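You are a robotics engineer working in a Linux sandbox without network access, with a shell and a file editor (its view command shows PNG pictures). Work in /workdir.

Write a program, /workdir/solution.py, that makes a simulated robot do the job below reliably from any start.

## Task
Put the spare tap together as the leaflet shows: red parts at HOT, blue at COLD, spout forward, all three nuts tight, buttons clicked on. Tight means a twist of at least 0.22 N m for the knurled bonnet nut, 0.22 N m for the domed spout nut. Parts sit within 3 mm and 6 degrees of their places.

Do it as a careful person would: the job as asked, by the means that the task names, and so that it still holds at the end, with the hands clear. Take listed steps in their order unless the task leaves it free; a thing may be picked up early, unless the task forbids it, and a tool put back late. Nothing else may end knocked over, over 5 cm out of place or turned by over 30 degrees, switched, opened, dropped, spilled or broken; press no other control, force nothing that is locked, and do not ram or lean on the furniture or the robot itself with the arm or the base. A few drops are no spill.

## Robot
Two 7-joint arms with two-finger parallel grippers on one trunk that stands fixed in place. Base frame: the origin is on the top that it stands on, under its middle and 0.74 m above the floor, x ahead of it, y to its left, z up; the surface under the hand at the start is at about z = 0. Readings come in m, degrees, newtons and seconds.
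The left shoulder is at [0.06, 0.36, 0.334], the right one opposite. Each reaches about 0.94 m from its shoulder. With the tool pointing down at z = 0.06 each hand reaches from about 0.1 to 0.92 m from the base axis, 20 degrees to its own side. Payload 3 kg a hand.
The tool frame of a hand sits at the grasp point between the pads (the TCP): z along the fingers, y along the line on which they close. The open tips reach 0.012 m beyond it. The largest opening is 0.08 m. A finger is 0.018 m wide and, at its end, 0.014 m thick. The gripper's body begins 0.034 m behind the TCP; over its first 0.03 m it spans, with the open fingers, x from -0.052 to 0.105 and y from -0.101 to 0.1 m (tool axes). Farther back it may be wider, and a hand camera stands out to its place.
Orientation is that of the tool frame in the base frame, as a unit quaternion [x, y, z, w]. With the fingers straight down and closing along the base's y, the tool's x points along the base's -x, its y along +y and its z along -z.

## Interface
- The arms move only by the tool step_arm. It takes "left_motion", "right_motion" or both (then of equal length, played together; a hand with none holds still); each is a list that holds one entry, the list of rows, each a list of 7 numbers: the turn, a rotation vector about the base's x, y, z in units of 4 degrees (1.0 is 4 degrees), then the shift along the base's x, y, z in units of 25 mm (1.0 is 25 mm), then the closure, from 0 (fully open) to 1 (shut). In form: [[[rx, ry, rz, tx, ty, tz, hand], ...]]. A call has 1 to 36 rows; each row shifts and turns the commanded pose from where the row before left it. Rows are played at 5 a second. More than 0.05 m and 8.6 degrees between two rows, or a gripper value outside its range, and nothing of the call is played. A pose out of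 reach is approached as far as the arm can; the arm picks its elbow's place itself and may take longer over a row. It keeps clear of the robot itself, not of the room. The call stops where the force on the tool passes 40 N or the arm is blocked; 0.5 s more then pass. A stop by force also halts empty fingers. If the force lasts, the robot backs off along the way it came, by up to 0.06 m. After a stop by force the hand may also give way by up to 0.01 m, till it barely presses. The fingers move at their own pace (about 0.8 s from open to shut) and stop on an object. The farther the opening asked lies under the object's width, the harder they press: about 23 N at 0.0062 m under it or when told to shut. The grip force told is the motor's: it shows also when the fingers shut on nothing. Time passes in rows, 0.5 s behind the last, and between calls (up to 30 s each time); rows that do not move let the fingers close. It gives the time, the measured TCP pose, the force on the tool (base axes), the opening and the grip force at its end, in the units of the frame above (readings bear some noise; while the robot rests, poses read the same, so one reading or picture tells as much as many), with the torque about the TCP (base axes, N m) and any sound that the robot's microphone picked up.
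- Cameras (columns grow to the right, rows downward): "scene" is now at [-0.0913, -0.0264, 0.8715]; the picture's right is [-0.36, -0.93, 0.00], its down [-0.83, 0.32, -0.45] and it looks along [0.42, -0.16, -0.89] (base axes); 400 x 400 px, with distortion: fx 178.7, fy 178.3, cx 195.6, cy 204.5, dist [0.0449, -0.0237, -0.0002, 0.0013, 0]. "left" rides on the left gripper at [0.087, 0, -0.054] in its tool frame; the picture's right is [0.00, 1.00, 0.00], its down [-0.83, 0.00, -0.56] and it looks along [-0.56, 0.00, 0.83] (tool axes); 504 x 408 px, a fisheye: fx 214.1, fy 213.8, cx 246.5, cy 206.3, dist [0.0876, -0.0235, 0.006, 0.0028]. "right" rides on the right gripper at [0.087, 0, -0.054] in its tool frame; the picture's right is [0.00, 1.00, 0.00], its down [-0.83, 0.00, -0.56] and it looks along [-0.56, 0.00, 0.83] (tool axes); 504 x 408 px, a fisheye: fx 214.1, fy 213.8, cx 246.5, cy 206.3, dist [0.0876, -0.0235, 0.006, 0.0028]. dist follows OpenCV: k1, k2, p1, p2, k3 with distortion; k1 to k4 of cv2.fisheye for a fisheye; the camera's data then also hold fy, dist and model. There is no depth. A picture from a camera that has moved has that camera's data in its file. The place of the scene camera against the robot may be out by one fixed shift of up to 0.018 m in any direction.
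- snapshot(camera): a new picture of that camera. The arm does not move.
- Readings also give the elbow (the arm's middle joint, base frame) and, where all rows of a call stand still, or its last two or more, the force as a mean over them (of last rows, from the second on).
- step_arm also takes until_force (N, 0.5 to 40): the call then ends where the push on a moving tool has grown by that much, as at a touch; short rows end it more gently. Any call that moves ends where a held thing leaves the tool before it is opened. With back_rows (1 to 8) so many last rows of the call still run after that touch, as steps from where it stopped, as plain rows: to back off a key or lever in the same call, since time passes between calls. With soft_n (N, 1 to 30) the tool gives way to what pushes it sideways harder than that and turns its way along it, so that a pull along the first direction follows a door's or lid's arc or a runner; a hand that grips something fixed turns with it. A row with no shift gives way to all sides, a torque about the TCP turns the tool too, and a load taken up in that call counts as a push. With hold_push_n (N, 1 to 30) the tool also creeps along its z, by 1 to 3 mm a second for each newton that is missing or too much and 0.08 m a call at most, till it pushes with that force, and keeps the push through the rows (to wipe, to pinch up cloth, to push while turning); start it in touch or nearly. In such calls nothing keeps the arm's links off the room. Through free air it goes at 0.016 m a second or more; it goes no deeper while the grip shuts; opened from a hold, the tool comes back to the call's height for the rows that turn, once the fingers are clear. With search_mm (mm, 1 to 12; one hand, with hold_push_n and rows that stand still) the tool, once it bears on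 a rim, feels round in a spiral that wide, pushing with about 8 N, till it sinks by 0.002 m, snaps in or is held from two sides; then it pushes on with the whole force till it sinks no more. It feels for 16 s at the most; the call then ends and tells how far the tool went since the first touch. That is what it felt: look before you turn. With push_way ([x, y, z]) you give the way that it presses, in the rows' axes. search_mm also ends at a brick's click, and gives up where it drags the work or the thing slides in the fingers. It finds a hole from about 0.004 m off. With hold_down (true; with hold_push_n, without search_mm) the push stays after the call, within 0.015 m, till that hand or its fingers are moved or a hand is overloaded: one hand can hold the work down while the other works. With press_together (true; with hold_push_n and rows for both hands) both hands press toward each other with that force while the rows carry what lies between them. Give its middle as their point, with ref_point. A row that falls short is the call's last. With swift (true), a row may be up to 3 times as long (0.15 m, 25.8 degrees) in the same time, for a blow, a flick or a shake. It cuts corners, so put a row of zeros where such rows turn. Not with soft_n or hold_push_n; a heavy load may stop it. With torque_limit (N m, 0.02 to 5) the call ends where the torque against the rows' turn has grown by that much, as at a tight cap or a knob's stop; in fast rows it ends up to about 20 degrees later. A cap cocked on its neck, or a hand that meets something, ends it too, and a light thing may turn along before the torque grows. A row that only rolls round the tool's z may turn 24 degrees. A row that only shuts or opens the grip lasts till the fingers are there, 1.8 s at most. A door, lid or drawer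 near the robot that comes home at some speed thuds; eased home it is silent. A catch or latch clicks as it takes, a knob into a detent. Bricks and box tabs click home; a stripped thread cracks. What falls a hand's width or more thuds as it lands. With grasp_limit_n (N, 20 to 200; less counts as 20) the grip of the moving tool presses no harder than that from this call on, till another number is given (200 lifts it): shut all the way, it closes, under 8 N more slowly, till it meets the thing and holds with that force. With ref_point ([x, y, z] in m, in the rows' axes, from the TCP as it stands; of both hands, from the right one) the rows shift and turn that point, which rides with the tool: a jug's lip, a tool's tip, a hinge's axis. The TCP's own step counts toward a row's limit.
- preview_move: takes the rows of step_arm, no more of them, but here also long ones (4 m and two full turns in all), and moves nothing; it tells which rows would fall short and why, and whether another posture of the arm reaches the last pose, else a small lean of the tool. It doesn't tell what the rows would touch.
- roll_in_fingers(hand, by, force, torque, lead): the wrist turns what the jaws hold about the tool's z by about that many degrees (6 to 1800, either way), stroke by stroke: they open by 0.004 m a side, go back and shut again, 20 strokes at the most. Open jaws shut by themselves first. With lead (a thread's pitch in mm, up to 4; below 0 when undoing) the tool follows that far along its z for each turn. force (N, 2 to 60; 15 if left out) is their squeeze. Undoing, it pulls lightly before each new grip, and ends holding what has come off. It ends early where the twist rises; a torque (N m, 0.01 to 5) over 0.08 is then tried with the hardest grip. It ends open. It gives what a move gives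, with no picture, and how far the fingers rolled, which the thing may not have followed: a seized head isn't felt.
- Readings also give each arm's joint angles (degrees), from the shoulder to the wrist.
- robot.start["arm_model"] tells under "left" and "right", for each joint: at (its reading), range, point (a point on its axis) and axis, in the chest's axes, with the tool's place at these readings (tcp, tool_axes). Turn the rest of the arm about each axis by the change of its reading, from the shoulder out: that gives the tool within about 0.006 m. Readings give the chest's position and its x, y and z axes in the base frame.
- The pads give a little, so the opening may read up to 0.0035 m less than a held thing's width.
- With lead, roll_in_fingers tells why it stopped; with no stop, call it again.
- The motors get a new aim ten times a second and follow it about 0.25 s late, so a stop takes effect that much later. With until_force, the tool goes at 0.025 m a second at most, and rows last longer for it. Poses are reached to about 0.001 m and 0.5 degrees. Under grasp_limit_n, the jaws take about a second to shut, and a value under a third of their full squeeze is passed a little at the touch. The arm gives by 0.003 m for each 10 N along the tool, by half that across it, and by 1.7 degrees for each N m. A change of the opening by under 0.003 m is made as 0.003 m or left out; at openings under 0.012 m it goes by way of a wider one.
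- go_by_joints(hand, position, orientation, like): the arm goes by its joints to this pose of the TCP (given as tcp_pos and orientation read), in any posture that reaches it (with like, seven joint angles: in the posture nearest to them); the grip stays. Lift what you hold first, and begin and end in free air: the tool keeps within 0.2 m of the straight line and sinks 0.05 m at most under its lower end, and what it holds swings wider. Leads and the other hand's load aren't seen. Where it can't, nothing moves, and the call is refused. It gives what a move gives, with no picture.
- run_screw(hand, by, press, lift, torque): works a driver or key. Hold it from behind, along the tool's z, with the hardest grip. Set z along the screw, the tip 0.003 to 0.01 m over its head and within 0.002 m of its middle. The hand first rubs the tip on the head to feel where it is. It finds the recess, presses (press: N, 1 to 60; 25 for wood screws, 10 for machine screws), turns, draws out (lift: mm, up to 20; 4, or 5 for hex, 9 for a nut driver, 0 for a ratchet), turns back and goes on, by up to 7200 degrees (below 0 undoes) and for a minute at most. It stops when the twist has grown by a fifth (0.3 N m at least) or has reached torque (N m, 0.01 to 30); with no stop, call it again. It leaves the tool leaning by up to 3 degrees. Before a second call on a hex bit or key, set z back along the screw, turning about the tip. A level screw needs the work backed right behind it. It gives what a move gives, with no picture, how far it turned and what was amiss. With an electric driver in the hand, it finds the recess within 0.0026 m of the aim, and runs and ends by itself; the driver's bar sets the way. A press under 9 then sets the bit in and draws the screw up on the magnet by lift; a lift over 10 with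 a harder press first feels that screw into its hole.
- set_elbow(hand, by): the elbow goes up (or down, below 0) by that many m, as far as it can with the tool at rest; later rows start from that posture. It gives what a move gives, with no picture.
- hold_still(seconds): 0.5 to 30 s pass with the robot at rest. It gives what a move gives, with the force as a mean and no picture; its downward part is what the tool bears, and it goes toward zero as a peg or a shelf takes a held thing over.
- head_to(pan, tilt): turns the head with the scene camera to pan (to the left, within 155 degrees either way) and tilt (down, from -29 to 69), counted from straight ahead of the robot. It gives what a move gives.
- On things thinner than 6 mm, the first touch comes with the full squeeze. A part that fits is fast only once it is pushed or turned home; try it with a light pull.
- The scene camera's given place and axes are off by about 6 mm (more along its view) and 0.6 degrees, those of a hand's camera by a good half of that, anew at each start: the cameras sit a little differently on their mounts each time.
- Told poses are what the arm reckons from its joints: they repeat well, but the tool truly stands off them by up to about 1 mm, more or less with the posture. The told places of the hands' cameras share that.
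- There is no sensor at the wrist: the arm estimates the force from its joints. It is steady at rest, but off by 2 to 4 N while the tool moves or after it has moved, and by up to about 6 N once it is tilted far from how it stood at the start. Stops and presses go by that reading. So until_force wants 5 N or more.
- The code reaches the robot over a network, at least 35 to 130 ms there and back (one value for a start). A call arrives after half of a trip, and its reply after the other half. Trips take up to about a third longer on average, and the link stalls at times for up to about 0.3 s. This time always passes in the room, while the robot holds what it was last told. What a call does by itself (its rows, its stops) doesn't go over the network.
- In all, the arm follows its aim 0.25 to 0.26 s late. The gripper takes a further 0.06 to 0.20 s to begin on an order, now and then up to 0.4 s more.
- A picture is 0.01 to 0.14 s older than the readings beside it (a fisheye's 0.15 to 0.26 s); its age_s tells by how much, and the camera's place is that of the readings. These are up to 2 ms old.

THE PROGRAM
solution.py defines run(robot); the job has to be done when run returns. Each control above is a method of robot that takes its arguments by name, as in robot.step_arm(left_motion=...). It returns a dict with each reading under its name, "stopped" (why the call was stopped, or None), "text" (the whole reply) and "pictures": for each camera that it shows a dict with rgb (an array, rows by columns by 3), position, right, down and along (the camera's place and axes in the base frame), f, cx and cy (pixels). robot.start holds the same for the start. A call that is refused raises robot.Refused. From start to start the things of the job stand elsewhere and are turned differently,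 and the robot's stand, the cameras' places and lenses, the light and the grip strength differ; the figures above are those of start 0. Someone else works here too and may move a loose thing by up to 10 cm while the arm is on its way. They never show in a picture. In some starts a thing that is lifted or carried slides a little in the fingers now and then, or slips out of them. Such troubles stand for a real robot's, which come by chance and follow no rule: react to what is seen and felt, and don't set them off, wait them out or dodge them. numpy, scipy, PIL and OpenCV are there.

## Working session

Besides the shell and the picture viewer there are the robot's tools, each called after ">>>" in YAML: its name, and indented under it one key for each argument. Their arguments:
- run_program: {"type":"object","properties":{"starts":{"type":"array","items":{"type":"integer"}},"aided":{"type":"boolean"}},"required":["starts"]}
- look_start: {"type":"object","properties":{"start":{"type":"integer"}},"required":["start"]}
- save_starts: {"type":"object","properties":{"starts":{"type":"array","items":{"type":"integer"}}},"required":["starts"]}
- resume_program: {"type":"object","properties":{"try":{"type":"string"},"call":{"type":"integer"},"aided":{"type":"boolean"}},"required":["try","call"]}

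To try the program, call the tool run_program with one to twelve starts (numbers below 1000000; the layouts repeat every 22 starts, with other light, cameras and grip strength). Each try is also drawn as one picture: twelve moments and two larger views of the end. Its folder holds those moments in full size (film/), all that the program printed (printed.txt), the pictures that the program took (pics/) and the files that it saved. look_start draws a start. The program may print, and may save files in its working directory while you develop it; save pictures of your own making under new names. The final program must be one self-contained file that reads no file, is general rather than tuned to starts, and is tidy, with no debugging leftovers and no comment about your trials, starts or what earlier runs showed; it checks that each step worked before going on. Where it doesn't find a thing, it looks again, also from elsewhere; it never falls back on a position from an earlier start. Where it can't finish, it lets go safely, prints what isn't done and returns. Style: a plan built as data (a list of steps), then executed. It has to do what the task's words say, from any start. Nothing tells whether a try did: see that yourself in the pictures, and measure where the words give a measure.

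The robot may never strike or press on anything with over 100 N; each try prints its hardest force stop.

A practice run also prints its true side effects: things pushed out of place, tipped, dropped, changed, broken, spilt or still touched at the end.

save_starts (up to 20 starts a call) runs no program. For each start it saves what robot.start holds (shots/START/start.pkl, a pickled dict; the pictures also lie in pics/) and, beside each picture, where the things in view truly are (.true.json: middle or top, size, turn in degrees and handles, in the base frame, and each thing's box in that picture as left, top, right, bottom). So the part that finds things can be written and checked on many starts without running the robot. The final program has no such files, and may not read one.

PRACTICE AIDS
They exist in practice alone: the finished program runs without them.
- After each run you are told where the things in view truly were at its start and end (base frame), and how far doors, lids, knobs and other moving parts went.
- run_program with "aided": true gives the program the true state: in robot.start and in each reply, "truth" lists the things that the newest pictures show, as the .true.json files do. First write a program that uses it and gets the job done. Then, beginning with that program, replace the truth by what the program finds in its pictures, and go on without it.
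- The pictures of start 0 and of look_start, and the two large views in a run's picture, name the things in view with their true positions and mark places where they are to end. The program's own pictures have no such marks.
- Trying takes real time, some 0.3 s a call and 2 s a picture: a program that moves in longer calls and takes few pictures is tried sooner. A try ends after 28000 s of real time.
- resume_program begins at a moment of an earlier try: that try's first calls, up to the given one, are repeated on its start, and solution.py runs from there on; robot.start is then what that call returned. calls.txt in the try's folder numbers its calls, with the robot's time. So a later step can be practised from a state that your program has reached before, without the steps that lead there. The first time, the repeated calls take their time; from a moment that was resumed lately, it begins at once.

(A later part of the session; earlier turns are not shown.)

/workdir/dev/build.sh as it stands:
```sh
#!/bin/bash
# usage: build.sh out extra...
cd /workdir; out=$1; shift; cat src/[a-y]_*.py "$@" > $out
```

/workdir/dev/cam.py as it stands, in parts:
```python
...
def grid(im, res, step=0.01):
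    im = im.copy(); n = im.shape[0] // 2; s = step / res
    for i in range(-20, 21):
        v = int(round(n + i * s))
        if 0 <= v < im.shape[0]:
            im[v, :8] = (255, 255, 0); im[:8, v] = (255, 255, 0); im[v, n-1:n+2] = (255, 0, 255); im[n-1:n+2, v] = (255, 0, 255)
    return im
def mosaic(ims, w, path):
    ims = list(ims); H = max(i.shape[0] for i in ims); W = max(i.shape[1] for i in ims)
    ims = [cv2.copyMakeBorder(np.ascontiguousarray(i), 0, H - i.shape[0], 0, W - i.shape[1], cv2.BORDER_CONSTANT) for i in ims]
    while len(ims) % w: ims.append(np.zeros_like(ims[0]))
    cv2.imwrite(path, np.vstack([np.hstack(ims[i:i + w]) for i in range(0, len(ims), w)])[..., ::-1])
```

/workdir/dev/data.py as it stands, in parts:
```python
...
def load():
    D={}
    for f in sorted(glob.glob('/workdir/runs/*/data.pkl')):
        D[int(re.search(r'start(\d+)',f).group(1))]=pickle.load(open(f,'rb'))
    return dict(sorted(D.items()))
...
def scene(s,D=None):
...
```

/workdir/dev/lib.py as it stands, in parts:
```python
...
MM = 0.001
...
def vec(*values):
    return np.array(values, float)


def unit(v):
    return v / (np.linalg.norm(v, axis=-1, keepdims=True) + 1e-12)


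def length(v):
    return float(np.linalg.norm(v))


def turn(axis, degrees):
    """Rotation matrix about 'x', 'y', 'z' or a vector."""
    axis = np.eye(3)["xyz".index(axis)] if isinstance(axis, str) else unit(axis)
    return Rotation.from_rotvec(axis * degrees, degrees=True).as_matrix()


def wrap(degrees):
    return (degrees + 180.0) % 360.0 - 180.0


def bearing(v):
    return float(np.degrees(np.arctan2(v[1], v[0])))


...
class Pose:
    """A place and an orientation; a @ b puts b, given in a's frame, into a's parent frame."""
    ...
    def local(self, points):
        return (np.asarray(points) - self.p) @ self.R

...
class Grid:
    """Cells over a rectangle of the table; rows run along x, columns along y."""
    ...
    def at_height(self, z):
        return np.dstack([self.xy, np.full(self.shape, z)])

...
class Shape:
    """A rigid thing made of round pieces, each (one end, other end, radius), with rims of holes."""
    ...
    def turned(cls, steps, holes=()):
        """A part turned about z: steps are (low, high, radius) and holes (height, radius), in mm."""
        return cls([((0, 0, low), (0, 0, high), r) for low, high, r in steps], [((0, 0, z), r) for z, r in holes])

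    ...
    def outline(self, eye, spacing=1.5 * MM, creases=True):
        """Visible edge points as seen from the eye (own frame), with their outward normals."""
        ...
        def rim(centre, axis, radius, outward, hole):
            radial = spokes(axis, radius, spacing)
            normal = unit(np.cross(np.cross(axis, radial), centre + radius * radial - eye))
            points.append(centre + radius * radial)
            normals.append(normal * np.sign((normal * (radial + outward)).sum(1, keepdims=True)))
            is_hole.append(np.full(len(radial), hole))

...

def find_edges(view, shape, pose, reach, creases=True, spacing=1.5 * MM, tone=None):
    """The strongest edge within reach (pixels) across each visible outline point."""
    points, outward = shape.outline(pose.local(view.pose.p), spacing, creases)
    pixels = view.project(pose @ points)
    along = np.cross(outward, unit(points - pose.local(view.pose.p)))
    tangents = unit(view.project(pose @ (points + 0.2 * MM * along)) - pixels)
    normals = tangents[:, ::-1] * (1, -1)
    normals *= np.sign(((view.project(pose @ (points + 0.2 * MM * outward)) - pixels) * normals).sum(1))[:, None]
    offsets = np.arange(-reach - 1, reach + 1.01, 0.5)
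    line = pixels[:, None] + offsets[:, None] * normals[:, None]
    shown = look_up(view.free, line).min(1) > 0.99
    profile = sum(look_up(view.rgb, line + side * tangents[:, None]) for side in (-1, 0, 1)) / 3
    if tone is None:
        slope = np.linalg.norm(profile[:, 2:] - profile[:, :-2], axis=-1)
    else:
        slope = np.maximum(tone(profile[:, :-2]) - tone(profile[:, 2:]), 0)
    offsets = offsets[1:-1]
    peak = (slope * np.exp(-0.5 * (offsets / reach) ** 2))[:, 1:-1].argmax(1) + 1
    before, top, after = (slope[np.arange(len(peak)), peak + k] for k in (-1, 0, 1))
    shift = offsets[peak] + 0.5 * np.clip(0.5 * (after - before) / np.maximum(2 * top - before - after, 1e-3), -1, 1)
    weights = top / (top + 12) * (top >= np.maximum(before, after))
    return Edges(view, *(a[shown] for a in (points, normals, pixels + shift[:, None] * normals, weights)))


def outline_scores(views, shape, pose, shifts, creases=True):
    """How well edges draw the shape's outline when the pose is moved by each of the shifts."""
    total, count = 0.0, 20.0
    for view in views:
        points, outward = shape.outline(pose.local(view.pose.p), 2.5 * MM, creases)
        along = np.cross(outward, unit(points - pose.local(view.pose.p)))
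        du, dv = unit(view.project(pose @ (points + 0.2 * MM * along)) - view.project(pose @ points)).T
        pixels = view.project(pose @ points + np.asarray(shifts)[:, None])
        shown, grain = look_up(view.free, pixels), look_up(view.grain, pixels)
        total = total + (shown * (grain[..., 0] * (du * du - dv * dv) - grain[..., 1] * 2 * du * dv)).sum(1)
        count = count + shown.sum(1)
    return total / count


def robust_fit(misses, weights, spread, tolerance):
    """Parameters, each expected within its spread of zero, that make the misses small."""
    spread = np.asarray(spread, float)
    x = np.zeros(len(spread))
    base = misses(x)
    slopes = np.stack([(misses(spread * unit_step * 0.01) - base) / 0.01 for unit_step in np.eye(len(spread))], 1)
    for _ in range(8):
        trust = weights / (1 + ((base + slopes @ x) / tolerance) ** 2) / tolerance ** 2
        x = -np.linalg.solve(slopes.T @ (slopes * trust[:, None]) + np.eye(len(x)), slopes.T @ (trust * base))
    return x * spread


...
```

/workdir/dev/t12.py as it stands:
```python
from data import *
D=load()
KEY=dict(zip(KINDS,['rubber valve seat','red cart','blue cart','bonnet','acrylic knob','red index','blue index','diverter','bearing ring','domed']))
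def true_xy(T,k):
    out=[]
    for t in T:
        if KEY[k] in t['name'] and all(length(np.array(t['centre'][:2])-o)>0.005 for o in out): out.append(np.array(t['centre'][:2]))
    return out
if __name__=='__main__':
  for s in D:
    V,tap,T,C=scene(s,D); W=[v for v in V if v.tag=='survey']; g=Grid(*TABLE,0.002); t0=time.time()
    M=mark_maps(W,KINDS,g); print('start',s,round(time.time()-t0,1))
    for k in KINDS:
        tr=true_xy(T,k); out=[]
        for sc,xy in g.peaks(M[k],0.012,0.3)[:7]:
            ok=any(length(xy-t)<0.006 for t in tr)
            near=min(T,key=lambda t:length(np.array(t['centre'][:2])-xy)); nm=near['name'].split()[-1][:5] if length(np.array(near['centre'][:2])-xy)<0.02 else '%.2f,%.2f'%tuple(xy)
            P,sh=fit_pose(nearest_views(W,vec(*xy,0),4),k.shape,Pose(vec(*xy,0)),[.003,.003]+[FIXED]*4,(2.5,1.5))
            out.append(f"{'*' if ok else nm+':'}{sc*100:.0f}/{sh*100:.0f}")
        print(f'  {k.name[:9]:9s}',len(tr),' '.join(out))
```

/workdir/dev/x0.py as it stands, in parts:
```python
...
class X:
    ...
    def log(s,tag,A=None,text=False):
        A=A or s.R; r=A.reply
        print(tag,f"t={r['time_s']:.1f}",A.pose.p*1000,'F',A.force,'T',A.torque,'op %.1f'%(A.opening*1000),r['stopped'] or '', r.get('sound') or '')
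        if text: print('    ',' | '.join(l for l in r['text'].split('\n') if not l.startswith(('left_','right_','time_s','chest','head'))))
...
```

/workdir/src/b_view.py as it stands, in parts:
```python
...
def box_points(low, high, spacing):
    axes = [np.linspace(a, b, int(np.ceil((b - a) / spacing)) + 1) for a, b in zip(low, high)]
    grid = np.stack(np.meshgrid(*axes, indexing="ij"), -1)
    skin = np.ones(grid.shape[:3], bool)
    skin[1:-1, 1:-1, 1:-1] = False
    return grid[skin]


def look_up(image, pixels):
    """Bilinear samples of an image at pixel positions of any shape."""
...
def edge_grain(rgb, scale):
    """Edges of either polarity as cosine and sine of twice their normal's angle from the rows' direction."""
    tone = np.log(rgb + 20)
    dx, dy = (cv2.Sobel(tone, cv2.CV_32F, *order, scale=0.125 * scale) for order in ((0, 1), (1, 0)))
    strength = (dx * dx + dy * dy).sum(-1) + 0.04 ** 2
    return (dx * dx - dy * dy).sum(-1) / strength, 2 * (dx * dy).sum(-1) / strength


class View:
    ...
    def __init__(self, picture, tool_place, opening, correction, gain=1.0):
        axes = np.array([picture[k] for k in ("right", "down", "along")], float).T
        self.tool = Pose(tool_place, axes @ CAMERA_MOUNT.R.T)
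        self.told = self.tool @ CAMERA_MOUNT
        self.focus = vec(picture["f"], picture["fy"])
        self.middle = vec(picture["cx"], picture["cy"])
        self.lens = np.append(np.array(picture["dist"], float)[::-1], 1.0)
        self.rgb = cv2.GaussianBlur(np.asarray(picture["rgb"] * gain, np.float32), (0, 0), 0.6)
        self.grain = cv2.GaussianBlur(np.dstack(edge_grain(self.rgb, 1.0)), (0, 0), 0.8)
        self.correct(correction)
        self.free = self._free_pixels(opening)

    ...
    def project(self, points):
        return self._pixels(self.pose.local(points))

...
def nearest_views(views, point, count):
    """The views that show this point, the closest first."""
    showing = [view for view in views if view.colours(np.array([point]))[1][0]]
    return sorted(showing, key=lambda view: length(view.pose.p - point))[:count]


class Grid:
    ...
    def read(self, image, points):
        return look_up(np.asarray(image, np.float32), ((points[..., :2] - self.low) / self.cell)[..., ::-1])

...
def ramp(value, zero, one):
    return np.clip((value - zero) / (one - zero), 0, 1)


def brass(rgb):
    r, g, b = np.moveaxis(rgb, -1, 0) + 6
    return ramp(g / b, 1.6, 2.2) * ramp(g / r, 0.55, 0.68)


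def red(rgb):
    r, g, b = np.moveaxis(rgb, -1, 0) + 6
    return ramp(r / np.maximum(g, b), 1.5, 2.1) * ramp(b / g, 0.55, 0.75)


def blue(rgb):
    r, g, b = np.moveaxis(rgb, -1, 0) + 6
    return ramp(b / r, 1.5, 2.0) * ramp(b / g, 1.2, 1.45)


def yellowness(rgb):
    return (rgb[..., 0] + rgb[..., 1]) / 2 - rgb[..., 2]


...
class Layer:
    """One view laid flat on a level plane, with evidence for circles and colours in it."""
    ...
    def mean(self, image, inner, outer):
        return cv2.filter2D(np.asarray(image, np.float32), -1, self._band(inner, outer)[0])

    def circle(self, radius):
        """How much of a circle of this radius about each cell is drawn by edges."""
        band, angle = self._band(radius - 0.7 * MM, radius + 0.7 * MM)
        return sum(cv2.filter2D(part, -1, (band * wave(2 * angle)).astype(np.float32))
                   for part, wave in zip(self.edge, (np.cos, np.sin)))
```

```bash
cd /workdir && python3 - <<'E'
p='src/b_wfit.py'; s=open(p).read()
s=s.replace('''            points.append(centre + radius * radial)
            normals.append(normal * np.sign((normal * (radial + outward)).sum(1, keepdims=True)))
''','''            points.append(centre + radius * radial)
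            normals.append(normal * np.sign((normal * (-radial if hole else radial + outward)).sum(1, keepdims=True)))
''')
a=s.index('def find_edges'); b=s.index("    offsets = np.arange(-reach - 1")
s=s[:a]+'''def drawn_outline(view, shape, pose, spacing, creases):
    """A shape's visible outline: its points, their pixels and their outward normals in the picture."""
    eye = pose.local(view.pose.p)
    points, outward = shape.outline(eye, spacing, creases)
    pixels = view.project(pose @ points)
    along = np.cross(outward, unit(points - eye))
    normals = unit(view.project(pose @ (points + 0.2 * MM * along)) - pixels)[:, ::-1] * (1, -1)
    normals *= np.sign(((view.project(pose @ (points + 0.2 * MM * outward)) - pixels) * normals).sum(1))[:, None]
    return points, pixels, normals


def find_edges(view, shape, pose, reach, creases=True, spacing=1.5 * MM, tone=None):
    """The strongest edge within reach (pixels) across each visible outline point."""
    points, pixels, normals = drawn_outline(view, shape, pose, spacing, creases)
    tangents = normals[:, ::-1] * (1, -1)
'''+s[b:]
a=s.index('def outline_scores'); b=s.index('def robust_fit')
s=s[:a]+'''def silhouette(views, shape, pose, tone, contrast, shifts=((0, 0, 0),)):
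    """The share of a shape's silhouette along which the tone falls off, for each shift of the pose."""
    total, count = 0.0, 8.0
    for view in views:
        points, _, normals = drawn_outline(view, shape, pose, 2 * MM, False)
        pixels = view.project(pose @ points + np.asarray(shifts)[:, None])
        inside, outside = (tone(look_up(view.rgb, pixels + side * normals)) for side in (-1.5, 1.5))
        shown = look_up(view.free, pixels + 1.5 * normals) > 0.99
        total = total + (shown * np.clip((inside - outside) / contrast, -0.3, 1)).sum(1)
        count = count + shown.sum(1)
    return total / count


'''+s[b:]
open(p,'w').write(s)
p='src/b_view.py'; s=open(p).read()
a=s.index('def brass(rgb):'); b=s.index('def yellowness')
s=s[:a]+'''def brass(rgb):
    r, g, b = np.moveaxis(rgb, -1, 0) + 10
    return ramp(g / b, 1.25, 2.1) * ramp(g / r, 0.55, 0.68) * ramp(g / r, 1.1, 0.95)


def red(rgb):
    r, g, b = np.moveaxis(rgb, -1, 0) + 6
    return ramp(r / np.maximum(g, b), 1.3, 2.1) * ramp(b / g, 0.55, 0.75)


def blue(rgb):
    r, g, b = np.moveaxis(rgb, -1, 0) + 6
    return ramp(b / r, 1.35, 2.0) * ramp(b / g, 1.15, 1.5)


'''+s[b:]
s=s.replace('''        self.grain = cv2.GaussianBlur(np.dstack(edge_grain(self.rgb, 1.0)), (0, 0), 0.8)
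''','')
open(p,'w').write(s)
E
cat > src/d_parts.py <<'E'
# ---------------------------------------------------------------- the small parts

@dataclass(frozen=True, eq=False)
class Kind:
    """A kind of part.

    shape is its body, and face what stands out of it in a picture, by tone and by that much contrast.
    A mark is (tone, height, band, band to compare with, contrast between the two), in mm.
    """
    name: str
    count: int
    shape: Shape
    face: Shape
    tone: object
    contrast: float
    marks: tuple


def cartridge(name, colour):
    shape = Shape.turned([(0, 14, 8.5), (14, 16.5, 12.1), (16.5, 58.6, 4.4)])
    return Kind(name, 1, shape, shape, colour, 0.4,
                ((colour, 15, (0, 11), (18, 22), 0.6), (colour, 55, (0, 3), (18, 22), 0.5)))


def button(name, colour):
    shape = Shape.turned([(0, 9.2, 8.6)])
    return Kind(name, 1, shape, shape, colour, 0.4, ((colour, 7, (0, 7), (11, 14), 0.6),))


SEAT = Kind("rubber seat", 2, Shape.turned([(0, 11, 8.7)], [(11, 3.8)]), Shape.turned([(0, 11, 8.7)]), darkness, 0.25,
            ((darkness, 8, (3, 8), (11, 15), 0.45),))
RED_CARTRIDGE, BLUE_CARTRIDGE = cartridge("red cartridge", red), cartridge("blue cartridge", blue)
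BONNET_NUT = Kind("bonnet nut", 2, Shape.turned([(0, 15, 16.8)], [(15, 6.7)]),
                  Shape.turned([(14.5, 15, 16.8)], [(15, 6.7)]), whiteness, 0.3,
                  ((whiteness, 15, (9, 15), (20, 24), 0.45), (whiteness, 15, (8, 11), (0, 4), 0.7)))
KNOB = Kind("knob", 2, Shape.turned([(0, 5, 20.4), (5, 29.4, 22.4)], [(31.9, 4.4)]),
            Shape.turned([(4, 30, 21.5)], [(31.9, 4.4)]), whiteness, 0.07,
            ((whiteness, 28, (7, 17), (28, 33), 0.15), (whiteness, 32, (6, 12), (0, 2.5), 0.4)))
RED_BUTTON, BLUE_BUTTON = button("red button", red), button("blue button", blue)
DIVERTER = Kind("diverter", 1, Shape.turned([(0, 21, 7.3), (21, 33, 3.9)]), Shape.turned([(16, 21, 7.3)]), brass, 0.2,
                ((brass, 19, (3, 7), (12, 16), 0.3), (whiteness, 33, (0, 3), (6, 9), 0.4)))
RING_SHAPE = Shape.turned([(0, 7, 18.9)], [(0, 13.4), (7, 13.4)])
RING = Kind("bearing ring", 2, RING_SHAPE, Shape.turned([(5, 7, 18.9)], [(5, 13.4), (7, 13.4)]), whiteness, 0.3,
            ((whiteness, 7, (14.5, 18), (21, 25), 0.45), (whiteness, 7, (14.5, 18), (7, 11), 0.45)))
DOMED_NUT = Kind("domed nut", 1, Shape.turned([(0, 19.5, 19), (19.5, 22.7, 17.2)]), Shape.turned([(22, 22.7, 17.2)]), whiteness, 0.3,
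                 ((whiteness, 22, (0, 6), (22, 26), 0.45), (whiteness, 22, (11, 16), (20, 24), 0.45)))
KINDS = (SEAT, RED_CARTRIDGE, BLUE_CARTRIDGE, BONNET_NUT, KNOB, RED_BUTTON, BLUE_BUTTON, DIVERTER, RING, DOMED_NUT)


def mark_maps(views, kinds, grid, foot=0.0):
    """For each kind, how well its marks show over each cell, from 0 to 1."""
    sums = {mark: np.zeros((2,) + grid.shape) for kind in kinds for mark in kind.marks}
    for view, height in itertools.product(views, {mark[1] for mark in sums}):
        layer = Layer(view, grid, foot + height * MM)
        weight = layer.weight * (layer.mean(layer.shown, 0, 0.02) > 0.97)
        for mark in (mark for mark in sums if mark[1] == height):
            tone, _, inside, outside, contrast = mark
            image = tone(layer.rgb)
            step = layer.mean(image, *vec(*inside) * MM) - layer.mean(image, *vec(*outside) * MM)
            sums[mark] += weight * np.tanh(step / contrast), weight
    return {kind: np.prod([np.maximum(sums[mark][0], 0) / (sums[mark][1] + 0.5) for mark in kind.marks], axis=0) ** (1 / len(kind.marks))
            for kind in kinds}
E
dev/build.sh dev/lib.py; python3 - <<'E'
p='dev/t12.py'; s=open(p).read()
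s=s.replace('''out.append(f"{'*' if ok else nm+':'}{sc*100:.0f}/{sh*100:.0f}")''','''sh=silhouette(nearest_views(W,vec(*xy,0),4),k.face,P,k.tone,k.contrast)[0]; out.append((sh*sc,f"{'*' if ok else nm+':'}{sc*100:.0f}/{sh*100:.0f}"))''').replace("' '.join(out))","' '.join(o[1] for o in sorted(out)[::-1][:len(tr)+(2 if k is not SEAT else 4)]))").replace('[:7]','[:14]')
open(p,'w').write(s)
E
python3 dev/t12.py > /tmp/o.txt 2>&1; for k in rubber "red cart" "blue cart" bonnet knob "red but" "blue but" diverter bearing domed; do grep "^  $k" /tmp/o.txt; done
```

```text
  rubber se 2 *95/96 *94/96 holde:85/85 0.25,-0.01:86/83 0.25,-0.12:85/76 ring:86/57
  rubber se 2 0.25,-0.02:86/80 holde:83/82 *71/91 0.25,-0.13:84/75 *73/70 ring:84/52
  rubber se 2 *94/96 *73/95 holde:86/80 0.25,0.03:84/77 0.25,-0.08:84/71 ring:89/59
  rubber se 2 *92/95 *90/95 0.25,-0.02:90/81 holde:85/84 0.25,-0.13:87/72 nut:84/51
  rubber se 2 *93/95 *84/93 holde:88/83 0.25,0.04:86/79 0.25,-0.07:86/76 ring:91/68
  rubber se 2 *93/96 0.25,-0.01:87/82 holde:84/83 0.25,-0.13:84/75 ring:88/60 0.41,-0.36:76/68
  rubber se 2 *95/95 *94/93 0.25,-0.22:82/78 holde:75/76 0.25,-0.33:80/71 ring:90/58
  rubber se 2 *92/95 *77/95 holde:84/84 0.25,-0.01:84/82 ring:91/68 0.25,-0.12:84/74
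  rubber se 2 *93/96 *83/93 holde:86/82 0.20,0.04:85/79 0.20,-0.07:87/74 ring:91/62
  red cartr 1 *91/96 0.40,-0.09:39/36 0.40,-0.11:39/34
  red cartr 1 *90/94 0.40,-0.11:41/36 0.40,-0.09:38/32
  red cartr 1 *91/95 0.40,-0.03:37/28 0.40,-0.05:37/25
  red cartr 1 *88/84 0.40,-0.11:43/34 0.40,-0.09:41/30
  red cartr 1 *91/95 0.40,-0.05:41/25 0.40,-0.03:38/27
  red cartr 1 *90/97 0.40,-0.11:37/26 0.40,-0.09:35/27
  red cartr 1 *89/78 0.40,-0.31:38/33 0.40,-0.29:32/30
  red cartr 1 *91/96 0.40,-0.11:38/35 0.40,-0.09:43/28
  red cartr 1 *90/97 butto:56/21 0.35,-0.06:41/24
  blue cart 1 *90/95 butto:30/10
  blue cart 1 *86/84
  blue cart 1 *91/93 butto:41/14
  blue cart 1 *88/91 butto:32/12
  blue cart 1 *90/95 butto:34/11
  blue cart 1 *89/78
  blue cart 1 *88/75 fan:37/21 0.40,-0.51:38/9
  blue cart 1 *84/74 butto:40/16
  blue cart 1 *91/98
  bonnet nu 2 *95/98 *89/98 ring:47/48 0.05,0.28:43/24
  bonnet nu 2 *96/98 *91/98 ring:47/44 0.05,0.28:41/30
  bonnet nu 2 *95/98 *91/98 ring:45/45 0.05,0.28:51/31
  bonnet nu 2 *96/98 *90/98 0.05,0.28:46/27 0.54,-0.61:32/31
  bonnet nu 2 *91/98 *90/98 ring:49/48 0.05,0.28:47/26
  bonnet nu 2 *93/98 *91/98 0.41,-0.37:49/43 ring:43/43
  bonnet nu 2 *96/98 *93/96 ring:45/50 0.05,0.28:52/31
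  bonnet nu 2 *95/98 *91/98 ring:51/49 ring:42/47
  bonnet nu 2 *94/98 *92/98 ring:43/42 0.05,0.28:44/27
  knob      2 *95/96 *91/82 0.33,-0.50:82/54 0.54,0.28:76/36
  knob      2 *96/97 *94/82 0.55,-0.63:65/51 0.32,-0.48:64/46
  knob      2 *96/94 *92/95 0.55,0.25:66/57 0.62,-0.53:72/48
  knob      2 *96/98 *93/94 0.54,-0.63:64/53 0.60,0.20:64/51
  knob      2 *97/98 *93/98 0.55,0.25:68/56 0.61,-0.53:71/48
  knob      2 *94/92 *92/94 0.55,-0.63:63/56 0.55,0.20:63/48
  knob      2 *92/86 *86/58 0.41,-0.51:78/45 0.60,0.25:77/38
  knob      2 *91/93 *91/83 0.55,-0.63:71/58 0.55,0.28:70/48
  knob      2 *93/94 *91/91 0.50,0.25:71/57 0.31,-0.29:64/51
  red butto 1 *85/87 cartr:74/47 0.39,-0.09:44/43
  red butto 1 *90/91 cartr:78/56 0.39,-0.09:43/39
  red butto 1 *91/95 cartr:80/53 0.39,-0.04:41/40
  red butto 1 *83/84 cartr:67/41 0.39,-0.09:41/39
  red butto 1 *91/94 cartr:66/54 0.39,-0.04:42/42
  red butto 1 *89/95 cartr:80/64 0.39,-0.11:43/31
  red butto 1 *81/81 cartr:65/49 0.39,-0.30:45/38
  red butto 1 *84/83 cartr:68/49 0.39,-0.09:44/40
  red butto 1 *91/95 cartr:70/58 0.34,-0.03:31/24
  blue butt 1 *88/95 cartr:76/59 0.39,-0.30:34/24
  blue butt 1 *81/85 cartr:72/36 0.39,-0.30:34/16
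  blue butt 1 *90/95 cartr:79/62 0.39,-0.26:41/29
  blue butt 1 *86/93 cartr:75/58 0.39,-0.30:31/20
  blue butt 1 *87/95 cartr:76/60 0.39,-0.25:32/29
  blue butt 1 *81/85 cartr:79/60 0.39,-0.30:32/23
  blue butt 1 cartr:77/52 fan:55/41 fan:53/38
  blue butt 1 *73/70 cartr:73/49 0.39,-0.31:37/26
  blue butt 1 cartr:76/56 *73/48 0.63,-0.57:52/11
  diverter  1 *68/58 nut:43/55 0.24,0.31:34/49
  diverter  1 *72/59 space:43/58 nut:41/48
  diverter  1 *59/57 0.24,0.31:31/41 0.39,-0.47:34/12
  diverter  1 *74/68 nut:43/65 0.24,0.31:38/65
  diverter  1 *82/65 0.24,0.31:36/55 0.47,-0.04:33/14
  diverter  1 *68/58 nut:49/63 space:40/57
  diverter  1 *72/60 nut:35/72 nut:40/55
  diverter  1 *67/53 0.24,0.31:37/78 nut:38/63
  diverter  1 *63/52 0.19,0.31:35/43 nut:31/26
  bearing r 2 *94/99 *86/99 0.33,-0.49:31/35 bridg:35/20
  bearing r 2 *93/99 *90/99 rest:39/30 bridg:38/22
  bearing r 2 *96/99 *90/99 0.55,-0.57:32/25 0.63,-0.53:41/17
  bearing r 2 *88/97 *87/95 bridg:36/19 0.60,0.04:42/16
  bearing r 2 *96/99 *90/99 0.62,-0.53:43/23 0.55,-0.57:32/26
  bearing r 2 *92/99 *88/99 0.41,-0.36:36/33 bridg:35/22
  bearing r 2 *92/99 *92/95 0.52,-0.39:36/26 0.35,-0.54:41/21
  bearing r 2 *96/99 *94/98 0.24,-0.32:31/30 0.23,-0.35:31/23
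  bearing r 2 *95/98 *91/99 0.50,-0.58:35/29 0.50,-0.56:32/20
  domed nut 1 *88/98 0.54,-0.58:82/59 0.54,0.19:68/40
  domed nut 1 *88/97 0.54,-0.58:84/52 0.54,0.19:69/44
  domed nut 1 *93/97 nut:67/72 0.54,-0.53:81/55
  domed nut 1 *95/98 0.54,-0.58:83/55 0.52,-0.10:75/43
  domed nut 1 *90/98 0.54,-0.53:84/60 knob:69/43
  domed nut 1 *88/98 0.54,-0.58:83/57 nut:64/46
  domed nut 1 *93/98 0.54,0.14:70/44 0.54,-0.01:72/42
  domed nut 1 *92/91 0.54,-0.58:85/54 nut:76/58
  domed nut 1 *86/78 0.49,-0.53:81/51 0.49,0.25:63/40
```

```bash
cd /workdir && cat > dev/t13.py <<'E'
from data import *
D=load(); ims=[]
def wire(v,F,boxes,half=110,scale=2.2,c=None):
    c=v.project(F.p+(0,0,0.02) if c is None else c)
    M=np.array([[scale,0,(half-c[0])*scale],[0,scale,(half-c[1])*scale]],float); n=int(2*half*scale)
    im=cv2.warpAffine(v.rgb*1.3,M,(n,n),flags=cv2.INTER_CUBIC).clip(0,255).astype(np.uint8)
    for lo,hi in boxes:
        P=box_points(vec(*lo)*MM,vec(*hi)*MM,0.004); e=(np.isclose(P,vec(*lo)*MM)|np.isclose(P,vec(*hi)*MM)).sum(1)>=2
        for u,w in (v.project(F@P[e])-c+half)*scale: cv2.circle(im,(int(u*16),int(w*16)),12,(255,0,255),-1,cv2.LINE_AA,4)
    return im[::-1,::-1].copy()
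if __name__=='__main__':
  V,tap,T,C=scene(11,D)
  t=[t for t in T if t['name']=='spout rest'][0]; print(t)
  F=Pose(vec(*t['centre'][:2],0),turn('z',t['yaw']+90))
  for v in nearest_views(V,F.p,6)[::2]: ims.append(wire(v,F,[((-113,-36,0),(113,36,12)),((75,-9,12),(93,9,46)),((-100,-15,12),(-70,15,46))]))
  for v in [v for v in nearest_views(V,tap.p,20) if v.tag!='close'][1:7:2]: ims.append(wire(v,tap,[((-46,-135,0),(46,135,30)),((-30,-128,30),(30,128,50)),((-10,-160,0),(10,160,4))],140,1.73))
  cam.mosaic(ims,3,'pics/a.png')
  for s in D:
    V,tap,T,C=scene(s,D); print(s,tap.p[:2]*1000,round(bearing(tap.R[:,0]),1),[(t['name'][:9],t['centre'][:2],t['yaw']) for t in T if t['name'] in('spout rest','cartridge holder')],[(t['centre'][:2],t['yaw']) for t in T if t['name']=='tap leaflet'][:1])
E
python3 dev/t13.py
```

```text
{'name': 'spout rest', 'centre': [0.317, -0.642, 0.023], 'size': [0.072, 0.226, 0.046], 'yaw': -89.0, 'tilt': 0, 'foot_top_z': [0.0, 0.046]}
1 [ 439.89 -199.79] 0.0 [('spout res', [0.382, -0.442], -94.0), ('cartridge', [0.25, -0.07], -90.0)] [([0.626, -0.21], -89.0)]
3 [ 440.  -200.2] -0.1 [('spout res', [0.273, -0.414], -89.0), ('cartridge', [0.25, -0.07], -90.0)] [([0.625, -0.207], -89.0)]
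4 [ 440.44 -149.55] 0.1 [('spout res', [0.334, -0.389], -81.0), ('cartridge', [0.25, -0.02], -90.0)] [([0.613, -0.174], -89.0)]
7 [ 438.57 -200.66] -0.1 [('spout res', [0.317, -0.444], -90.0), ('cartridge', [0.25, -0.07], -90.0)] [([0.609, -0.153], -93.0)]
8 [ 439.95 -150.31] -0.1 [('spout res', [0.353, -0.395], -90.0), ('cartridge', [0.25, -0.02], -90.0)] [([0.633, -0.103], -90.0)]
10 [ 439.56 -200.12] -0.0 [('spout res', [0.347, -0.446], -89.0), ('cartridge', [0.25, -0.07], -90.0)] [([0.632, -0.236], -89.0)]
11 [ 439.4  -399.86] -0.1 [('spout res', [0.317, -0.642], -89.0), ('cartridge', [0.25, -0.27], -90.0)] [([0.6, -0.396], -87.0)]
13 [ 440.02 -199.94] -0.0 [('spout res', [0.288, -0.432], -92.0), ('cartridge', [0.25, -0.07], -90.0)] [([0.625, -0.187], -90.0)]
17 [ 389.83 -149.6 ] 0.0 [('spout res', [0.303, -0.395], -90.0), ('cartridge', [0.2, -0.02], -90.0)] [([0.564, -0.156], -87.0)]
```

View /workdir/pics/a.png

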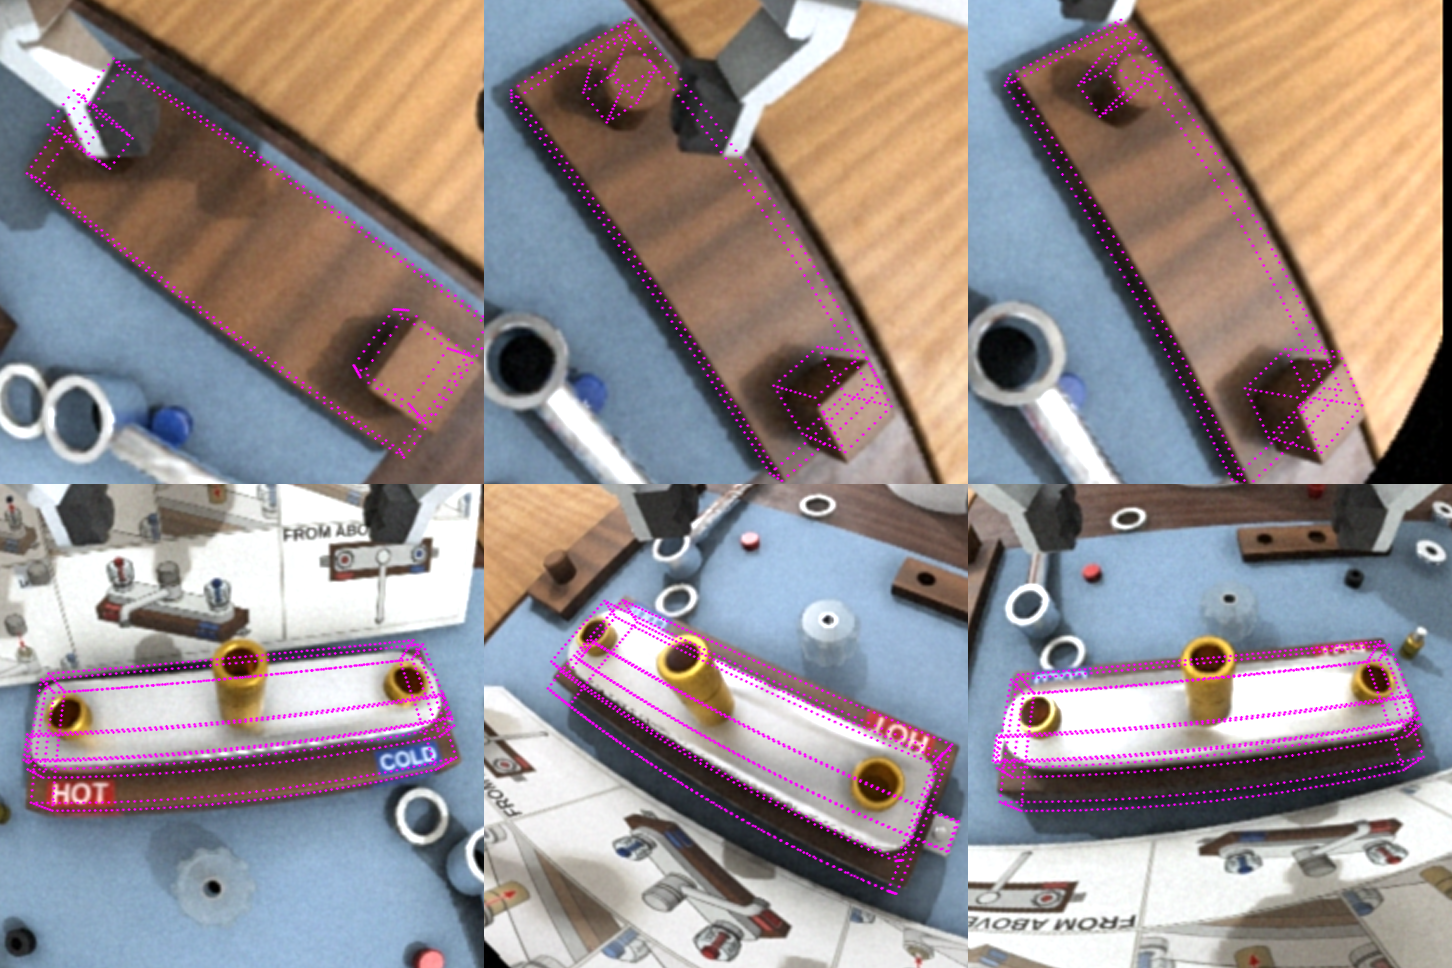

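```bash
cd /workdir && cat > src/c_tz_room.py <<'E'
# ---------------------------------------------------------------- the things that stand about

SPOUT_REST = ((-113, -36, 0), (113, 36, 14)), ((-102, -16, 14), (-64, 16, 46)), ((64, -16, 14), (102, 16, 46))
CARTRIDGE_HOLDER = (((-80, -20, 0), (80, 20, 13)),)
LEAFLET_SLOPE, LEAFLET_HEIGHT = 2.2, 0.27


def fused(layers, images):
    weights = [layer.weight * layer.shown for layer in layers]
    return (sum(w * image for w, image in zip(weights, images)) / (sum(weights) + 0.2)).astype(np.float32)


def wood(rgb):
    r, g, b = np.moveaxis(rgb, -1, 0) + 6
    return ramp(r / b, 1.15, 1.5) * ramp(r / g, 1.05, 1.2)


def paper(rgb):
    r, g, b = np.moveaxis(rgb, -1, 0) + 6
    return ramp(np.hypot(np.log(b / r), np.log(g * g / (b * r))), 0.26, 0.16) * ramp(g, 50, 80)


def find_board(views, grid, boxes):
    """The frame of a wooden board, whose first box is its plate, or None."""
    half = vec(*boxes[0][1]) * MM
    layers = [Layer(view, grid, half[2]) for view in views]
    brown = fused(layers, [wood(layer.rgb) for layer in layers])
    edge = [fused(layers, [layer.edge[k] for layer in layers]) for k in (0, 1)]
    steps = np.arange(-int(length(half) / grid.cell) - 2, int(length(half) / grid.cell) + 3) * grid.cell
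    x, y = np.meshgrid(steps, steps, indexing="ij")

    def mean(image, kernel):
        return cv2.filter2D(image, -1, (kernel / kernel.sum()).astype(np.float32))
    best = 0.0, None
    for yaw in range(0, 180, 3):
        cos, sin = turn("z", yaw)[:2, 0]
        along, across = x * cos + y * sin, y * cos - x * sin
        facing = edge[0] * (cos * cos - sin * sin) + edge[1] * 2 * sin * cos
        sides = [-mean(facing, (abs(along) < half[0]) * ramp(abs(across - side * half[1]), 0.004, 0.001)) for side in (1, -1)]
        ends = mean(facing, (abs(across) < half[1]) * ramp(abs(abs(along) - half[0]), 0.004, 0.001))
        score = np.cbrt(sides[0].clip(0) * sides[1].clip(0) * ends.clip(0)) * mean(brown, (abs(along) < half[0]) & (abs(across) < half[1])) ** 2
        if score.max() > best[0]:
            best = score.max(), Pose(vec(*grid.xy.reshape(-1, 2)[score.argmax()], 0), turn("z", yaw))
    return best


def leaflet_heights(views, grid, known):
    """Heights of the leaflets, which are wide sheets of paper that lean back from the robot."""
    layers = [Layer(view, grid, 0.0) for view in views]
    sheet = fused(layers, [paper(layer.rgb) for layer in layers]) * ~known
    unseen = sum(layer.shown for layer in layers) == 0
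    sheet = ndimage.uniform_filter(sheet, (3, int(0.04 / grid.cell))) > 0.5
    sheet = ndimage.binary_closing(np.pad(sheet, 12, "edge"), np.ones((11, 1)))[12:-12, 12:-12]
    sheet = ndimage.binary_opening(sheet, np.ones((int(0.05 / grid.cell), int(0.1 / grid.cell))))
    behind = np.cumsum(np.cumsum(sheet, axis=0) > 0, axis=0) * grid.cell
    return np.minimum(behind * LEAFLET_SLOPE, LEAFLET_HEIGHT)
E
dev/build.sh dev/lib.py; cat > dev/t14.py <<'E'
from data import *
from t13 import wire
D=load(); ims=[]
for s in D:
    V,tap,T,C=scene(s,D); W=[v for v in V if v.tag=='survey']; g=Grid((0.02,-0.75),(0.72,0.35),0.002); t0=time.time(); out=[]
    for b,nm in ((SPOUT_REST,'spout rest'),(CARTRIDGE_HOLDER,'cartridge holder')):
        sc,F=find_board(W,g,b); t=[t for t in T if t['name']==nm][0]
        out.append((round(float(sc),2),((F.p-t['centre'])[:2]*1000).round(),round(wrap(2*(bearing(F.R[:,0])-t['yaw']-90))/2)))
    known=(abs(tap.local(g.at_height(0))[...,:2])<(0.05,0.14)).all(-1)|(g.xy[...,0]<0.15)
    H=leaflet_heights(W,g,known); print(s,out,round(time.time()-t0,1))
    L=[Layer(v,g,0) for v in W]; im=np.dstack([fused(L,[l.rgb[...,k] for l in L]) for k in range(3)]).clip(0,255).astype(np.uint8)
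    im[(H>0)&~ndimage.binary_erosion(H>0,iterations=2)]=(255,0,255); ims.append(im[::-1,::-1][:200])
V,tap,T,C=scene(11,D); t=[t for t in T if t['name']=='tap leaflet'][0]; F=Pose(vec(*t['centre'][:2],0),turn('z',t['yaw']+90))
v=[v for v in V if v.tag=='survey'][4]; im=v.rgb.clip(0,255).astype(np.uint8)
for y in (-0.21,0.21):
  for run in (0.10,0.134,0.193):
    for u,w in v.project(F@np.array([(-0.0965+run*f,y,0.265*f) for f in np.linspace(0,1,30)])): cv2.circle(im,(int(u),int(w)),1,(255,0,255),-1)
cam.mosaic(ims,3,'pics/a.png'); 
for v in [v for v in V if v.tag=='calib'][:1]+[v for v in V if v.tag=='survey'][1:3]:
  im=v.rgb.clip(0,255).astype(np.uint8)
  for y in (-0.21,0.21):
   for run in (0.10,0.134,0.193):
    for u,w in v.project(F@np.array([(-0.0965+run*f,y,0.265*f) for f in np.linspace(0,1,30)])): cv2.circle(im,(int(u),int(w)),1,(255,0,255),-1)
  ims.append(im[::-1,::-1])
A=cv2.imread('pics/a.png'); cam.mosaic(ims[-3:],3,'pics/b.png'); B=cv2.imread('pics/b.png'); cam.mosaic([A[...,::-1],B[...,::-1]],1,'pics/a.png')
E
python3 dev/t14.py
```

```text
1 [(0.36, array([-2.,  0.]), -2), (0.64, array([-0.,  0.]), -90)] 5.1
3 [(0.33, array([-1.,  0.]), -1), (0.63, array([-0.,  0.]), -90)] 5.1
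4 [(0.44, array([-0., -1.]), 0), (0.61, array([-0.,  0.]), -90)] 5.4
7 [(0.46, array([-3., -2.]), 0), (0.6, array([-0., -2.]), -90)] 5.5
8 [(0.42, array([-1., -1.]), 0), (0.62, array([-0.,  0.]), -90)] 6.0
10 [(0.59, array([-1.,  0.]), -1), (0.58, array([-0.,  0.]), -90)] 5.9
11 [(0.45, array([-1.,  0.]), -1), (0.55, array([-0.,  0.]), -90)] 5.9
13 [(0.33, array([ 204., -174.]), -88), (0.6, array([-0.,  0.]), -90)] 5.8
17 [(0.43, array([-1.,  1.]), 0), (0.57, array([-0.,  0.]), -90)] 5.6
```

View /workdir/pics/a.png

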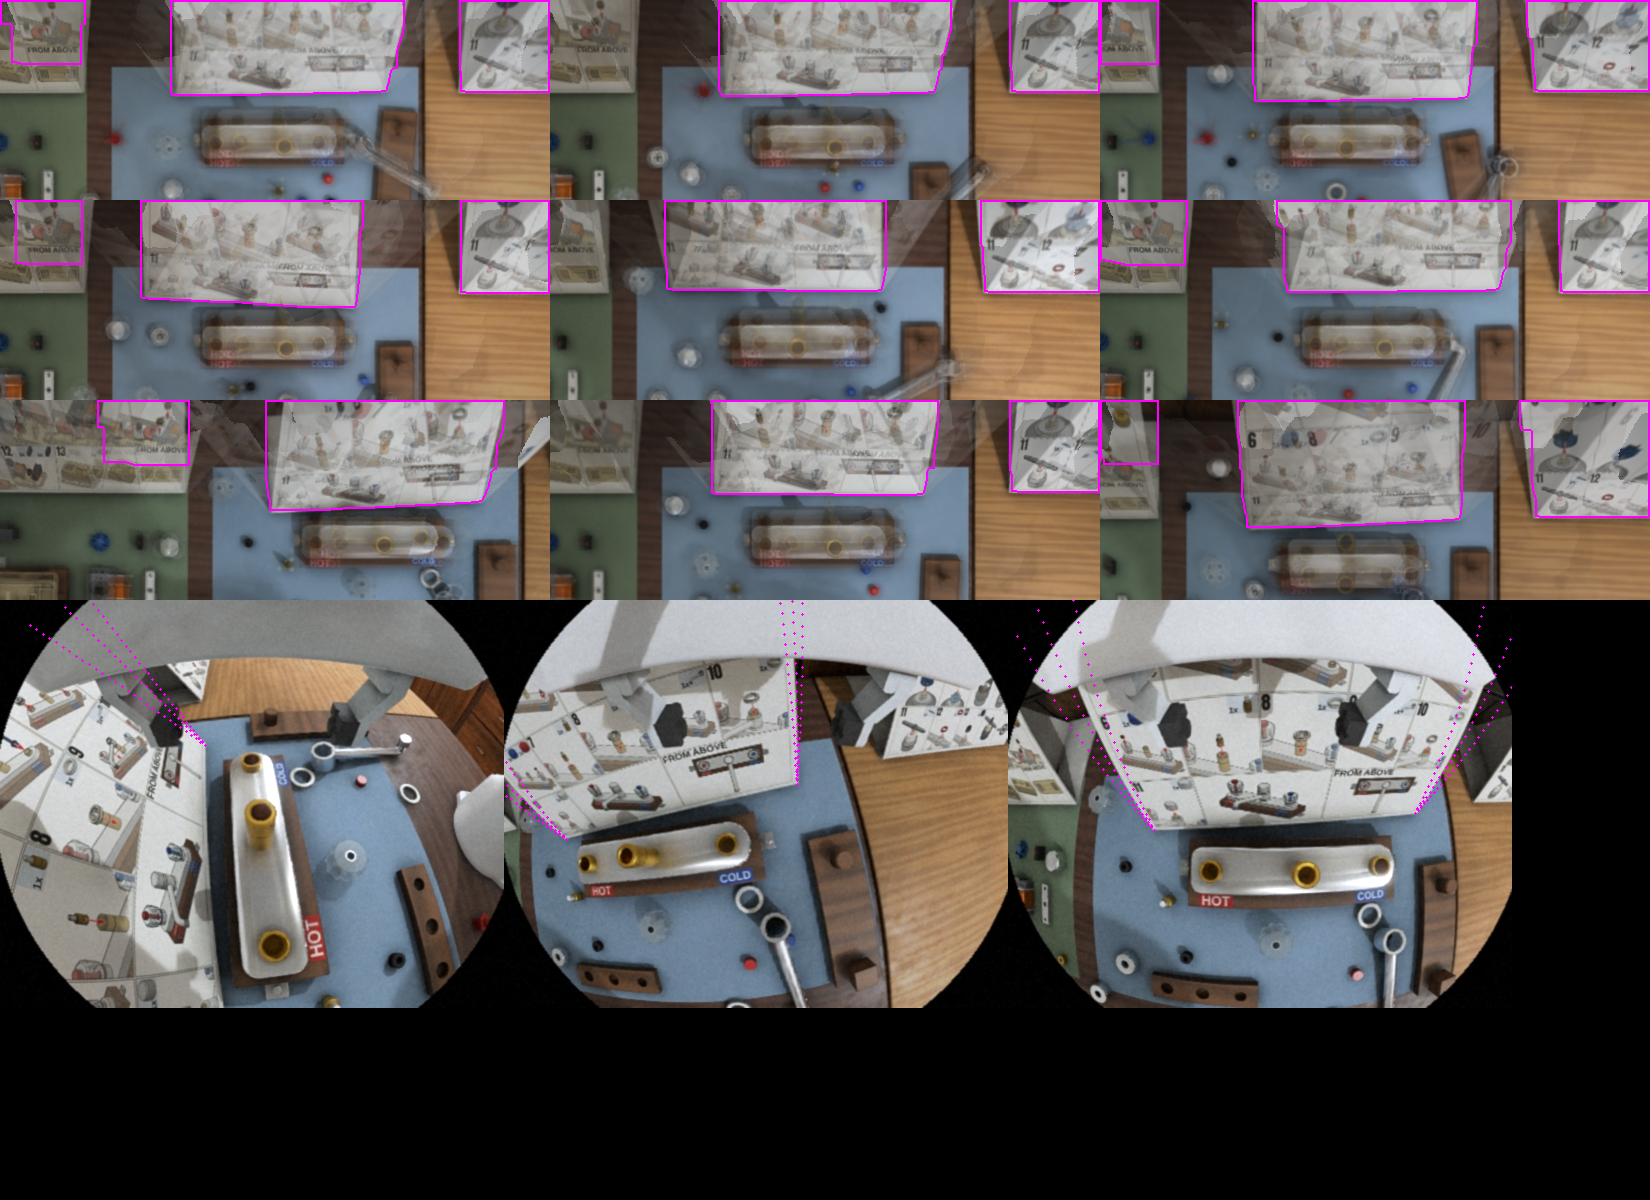

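```bash
cd /workdir && git init -q 2>/dev/null; printf 'runs\nshots\npics\nstart0\n*.pkl\n__pycache__\n' > .gitignore; python3 - <<'E'
p='src/c_tz_room.py'; s=open(p).read()
s=s.replace('''ramp(np.hypot(np.log(b / r), np.log(g * g / (b * r))), 0.26, 0.16) * ramp(g, 50, 80)''','''ramp(b / r, 1.3, 1.17) * ramp(b / r, 0.62, 0.72) * ramp(g / r, 0.86, 0.92) * ramp(g * g / (b * r), 1.35, 1.22) * ramp(g, 45, 65)''')
s=s.replace("def find_board(views, grid, boxes):","def find_board(views, grid, boxes, known):").replace("for layer in layers])\n    edge =","for layer in layers]) * ~known\n    edge =")
s=s.replace("    unseen = sum(layer.shown for layer in layers) == 0\n","").replace("int(0.04 / grid.cell))) > 0.5","int(0.04 / grid.cell))) > 0.45").replace("2.2, 0.27","2.0, 0.27")
open(p,'w').write(s)
p='dev/t14.py'; s=open(p).read()
s=s[:s.index("V,tap,T,C=scene(11,D); t=")]+"cam.mosaic(ims,3,'pics/a.png')\n"
s=s.replace("find_board(W,g,b)","find_board(W,g,b,(abs(tap.local(g.at_height(0))[...,:2])<(0.06,0.15)).all(-1))")
open(p,'w').write(s)
E
dev/build.sh dev/lib.py; python3 dev/t14.py; cat dev/t7.py
```

```text
1 [(0.36, array([-2.,  0.]), -2), (0.64, array([-0.,  0.]), -90)] 6.0
3 [(0.33, array([-1.,  0.]), -1), (0.63, array([-0.,  0.]), -90)] 6.0
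4 [(0.44, array([-0., -1.]), 0), (0.61, array([-0.,  0.]), -90)] 6.1
7 [(0.46, array([-3., -2.]), 0), (0.6, array([-0., -2.]), -90)] 5.9
8 [(0.42, array([-1., -1.]), 0), (0.62, array([-0.,  0.]), -90)] 5.8
10 [(0.59, array([-1.,  0.]), -1), (0.58, array([-0.,  0.]), -90)] 5.7
11 [(0.45, array([-1.,  0.]), -1), (0.55, array([-0.,  0.]), -90)] 5.8
13 [(0.33, array([ 204., -174.]), -88), (0.6, array([-0.,  0.]), -90)] 5.5
17 [(0.43, array([-1.,  1.]), 0), (0.57, array([-0.,  0.]), -90)] 5.7
from data import *
D=load(); ims=[]; out={}
for s in D:
    V,tap,T,C=scene(s,D); t=[t for t in T if t['name']=='swivel spout'][0]
    t0=time.time(); P,sh=find_spout([v for v in V if v.tag=='survey'],Grid(*TABLE,2*MM)); dt=time.time()-t0
    W=[v for v in V if v.tag=='spout']; P2,sh2=fit_spout(W,P)
    f=lambda P:f"{(P@vec(0.08,0,0.036)-t['centre'])*1000} yaw {wrap(bearing(P.R[:,0])-90-t['yaw']+180):.1f} tilt {angle_between(P.R[:,2],UP)-t['tilt']:.1f}"
    print(s,f"{dt:.1f}s {sh:.2f}",f(P),'|',f"{sh2:.2f}",f(P2)); out[s]=(P2.p,P2.R)
    ims.append(draw(W[0],SPOUT,P2,130,2,creases=False,spacing=3*MM))
cam.mosaic(ims,3,'pics/a.png'); pickle.dump(out,open('dev/spouts.pkl','wb'))
```

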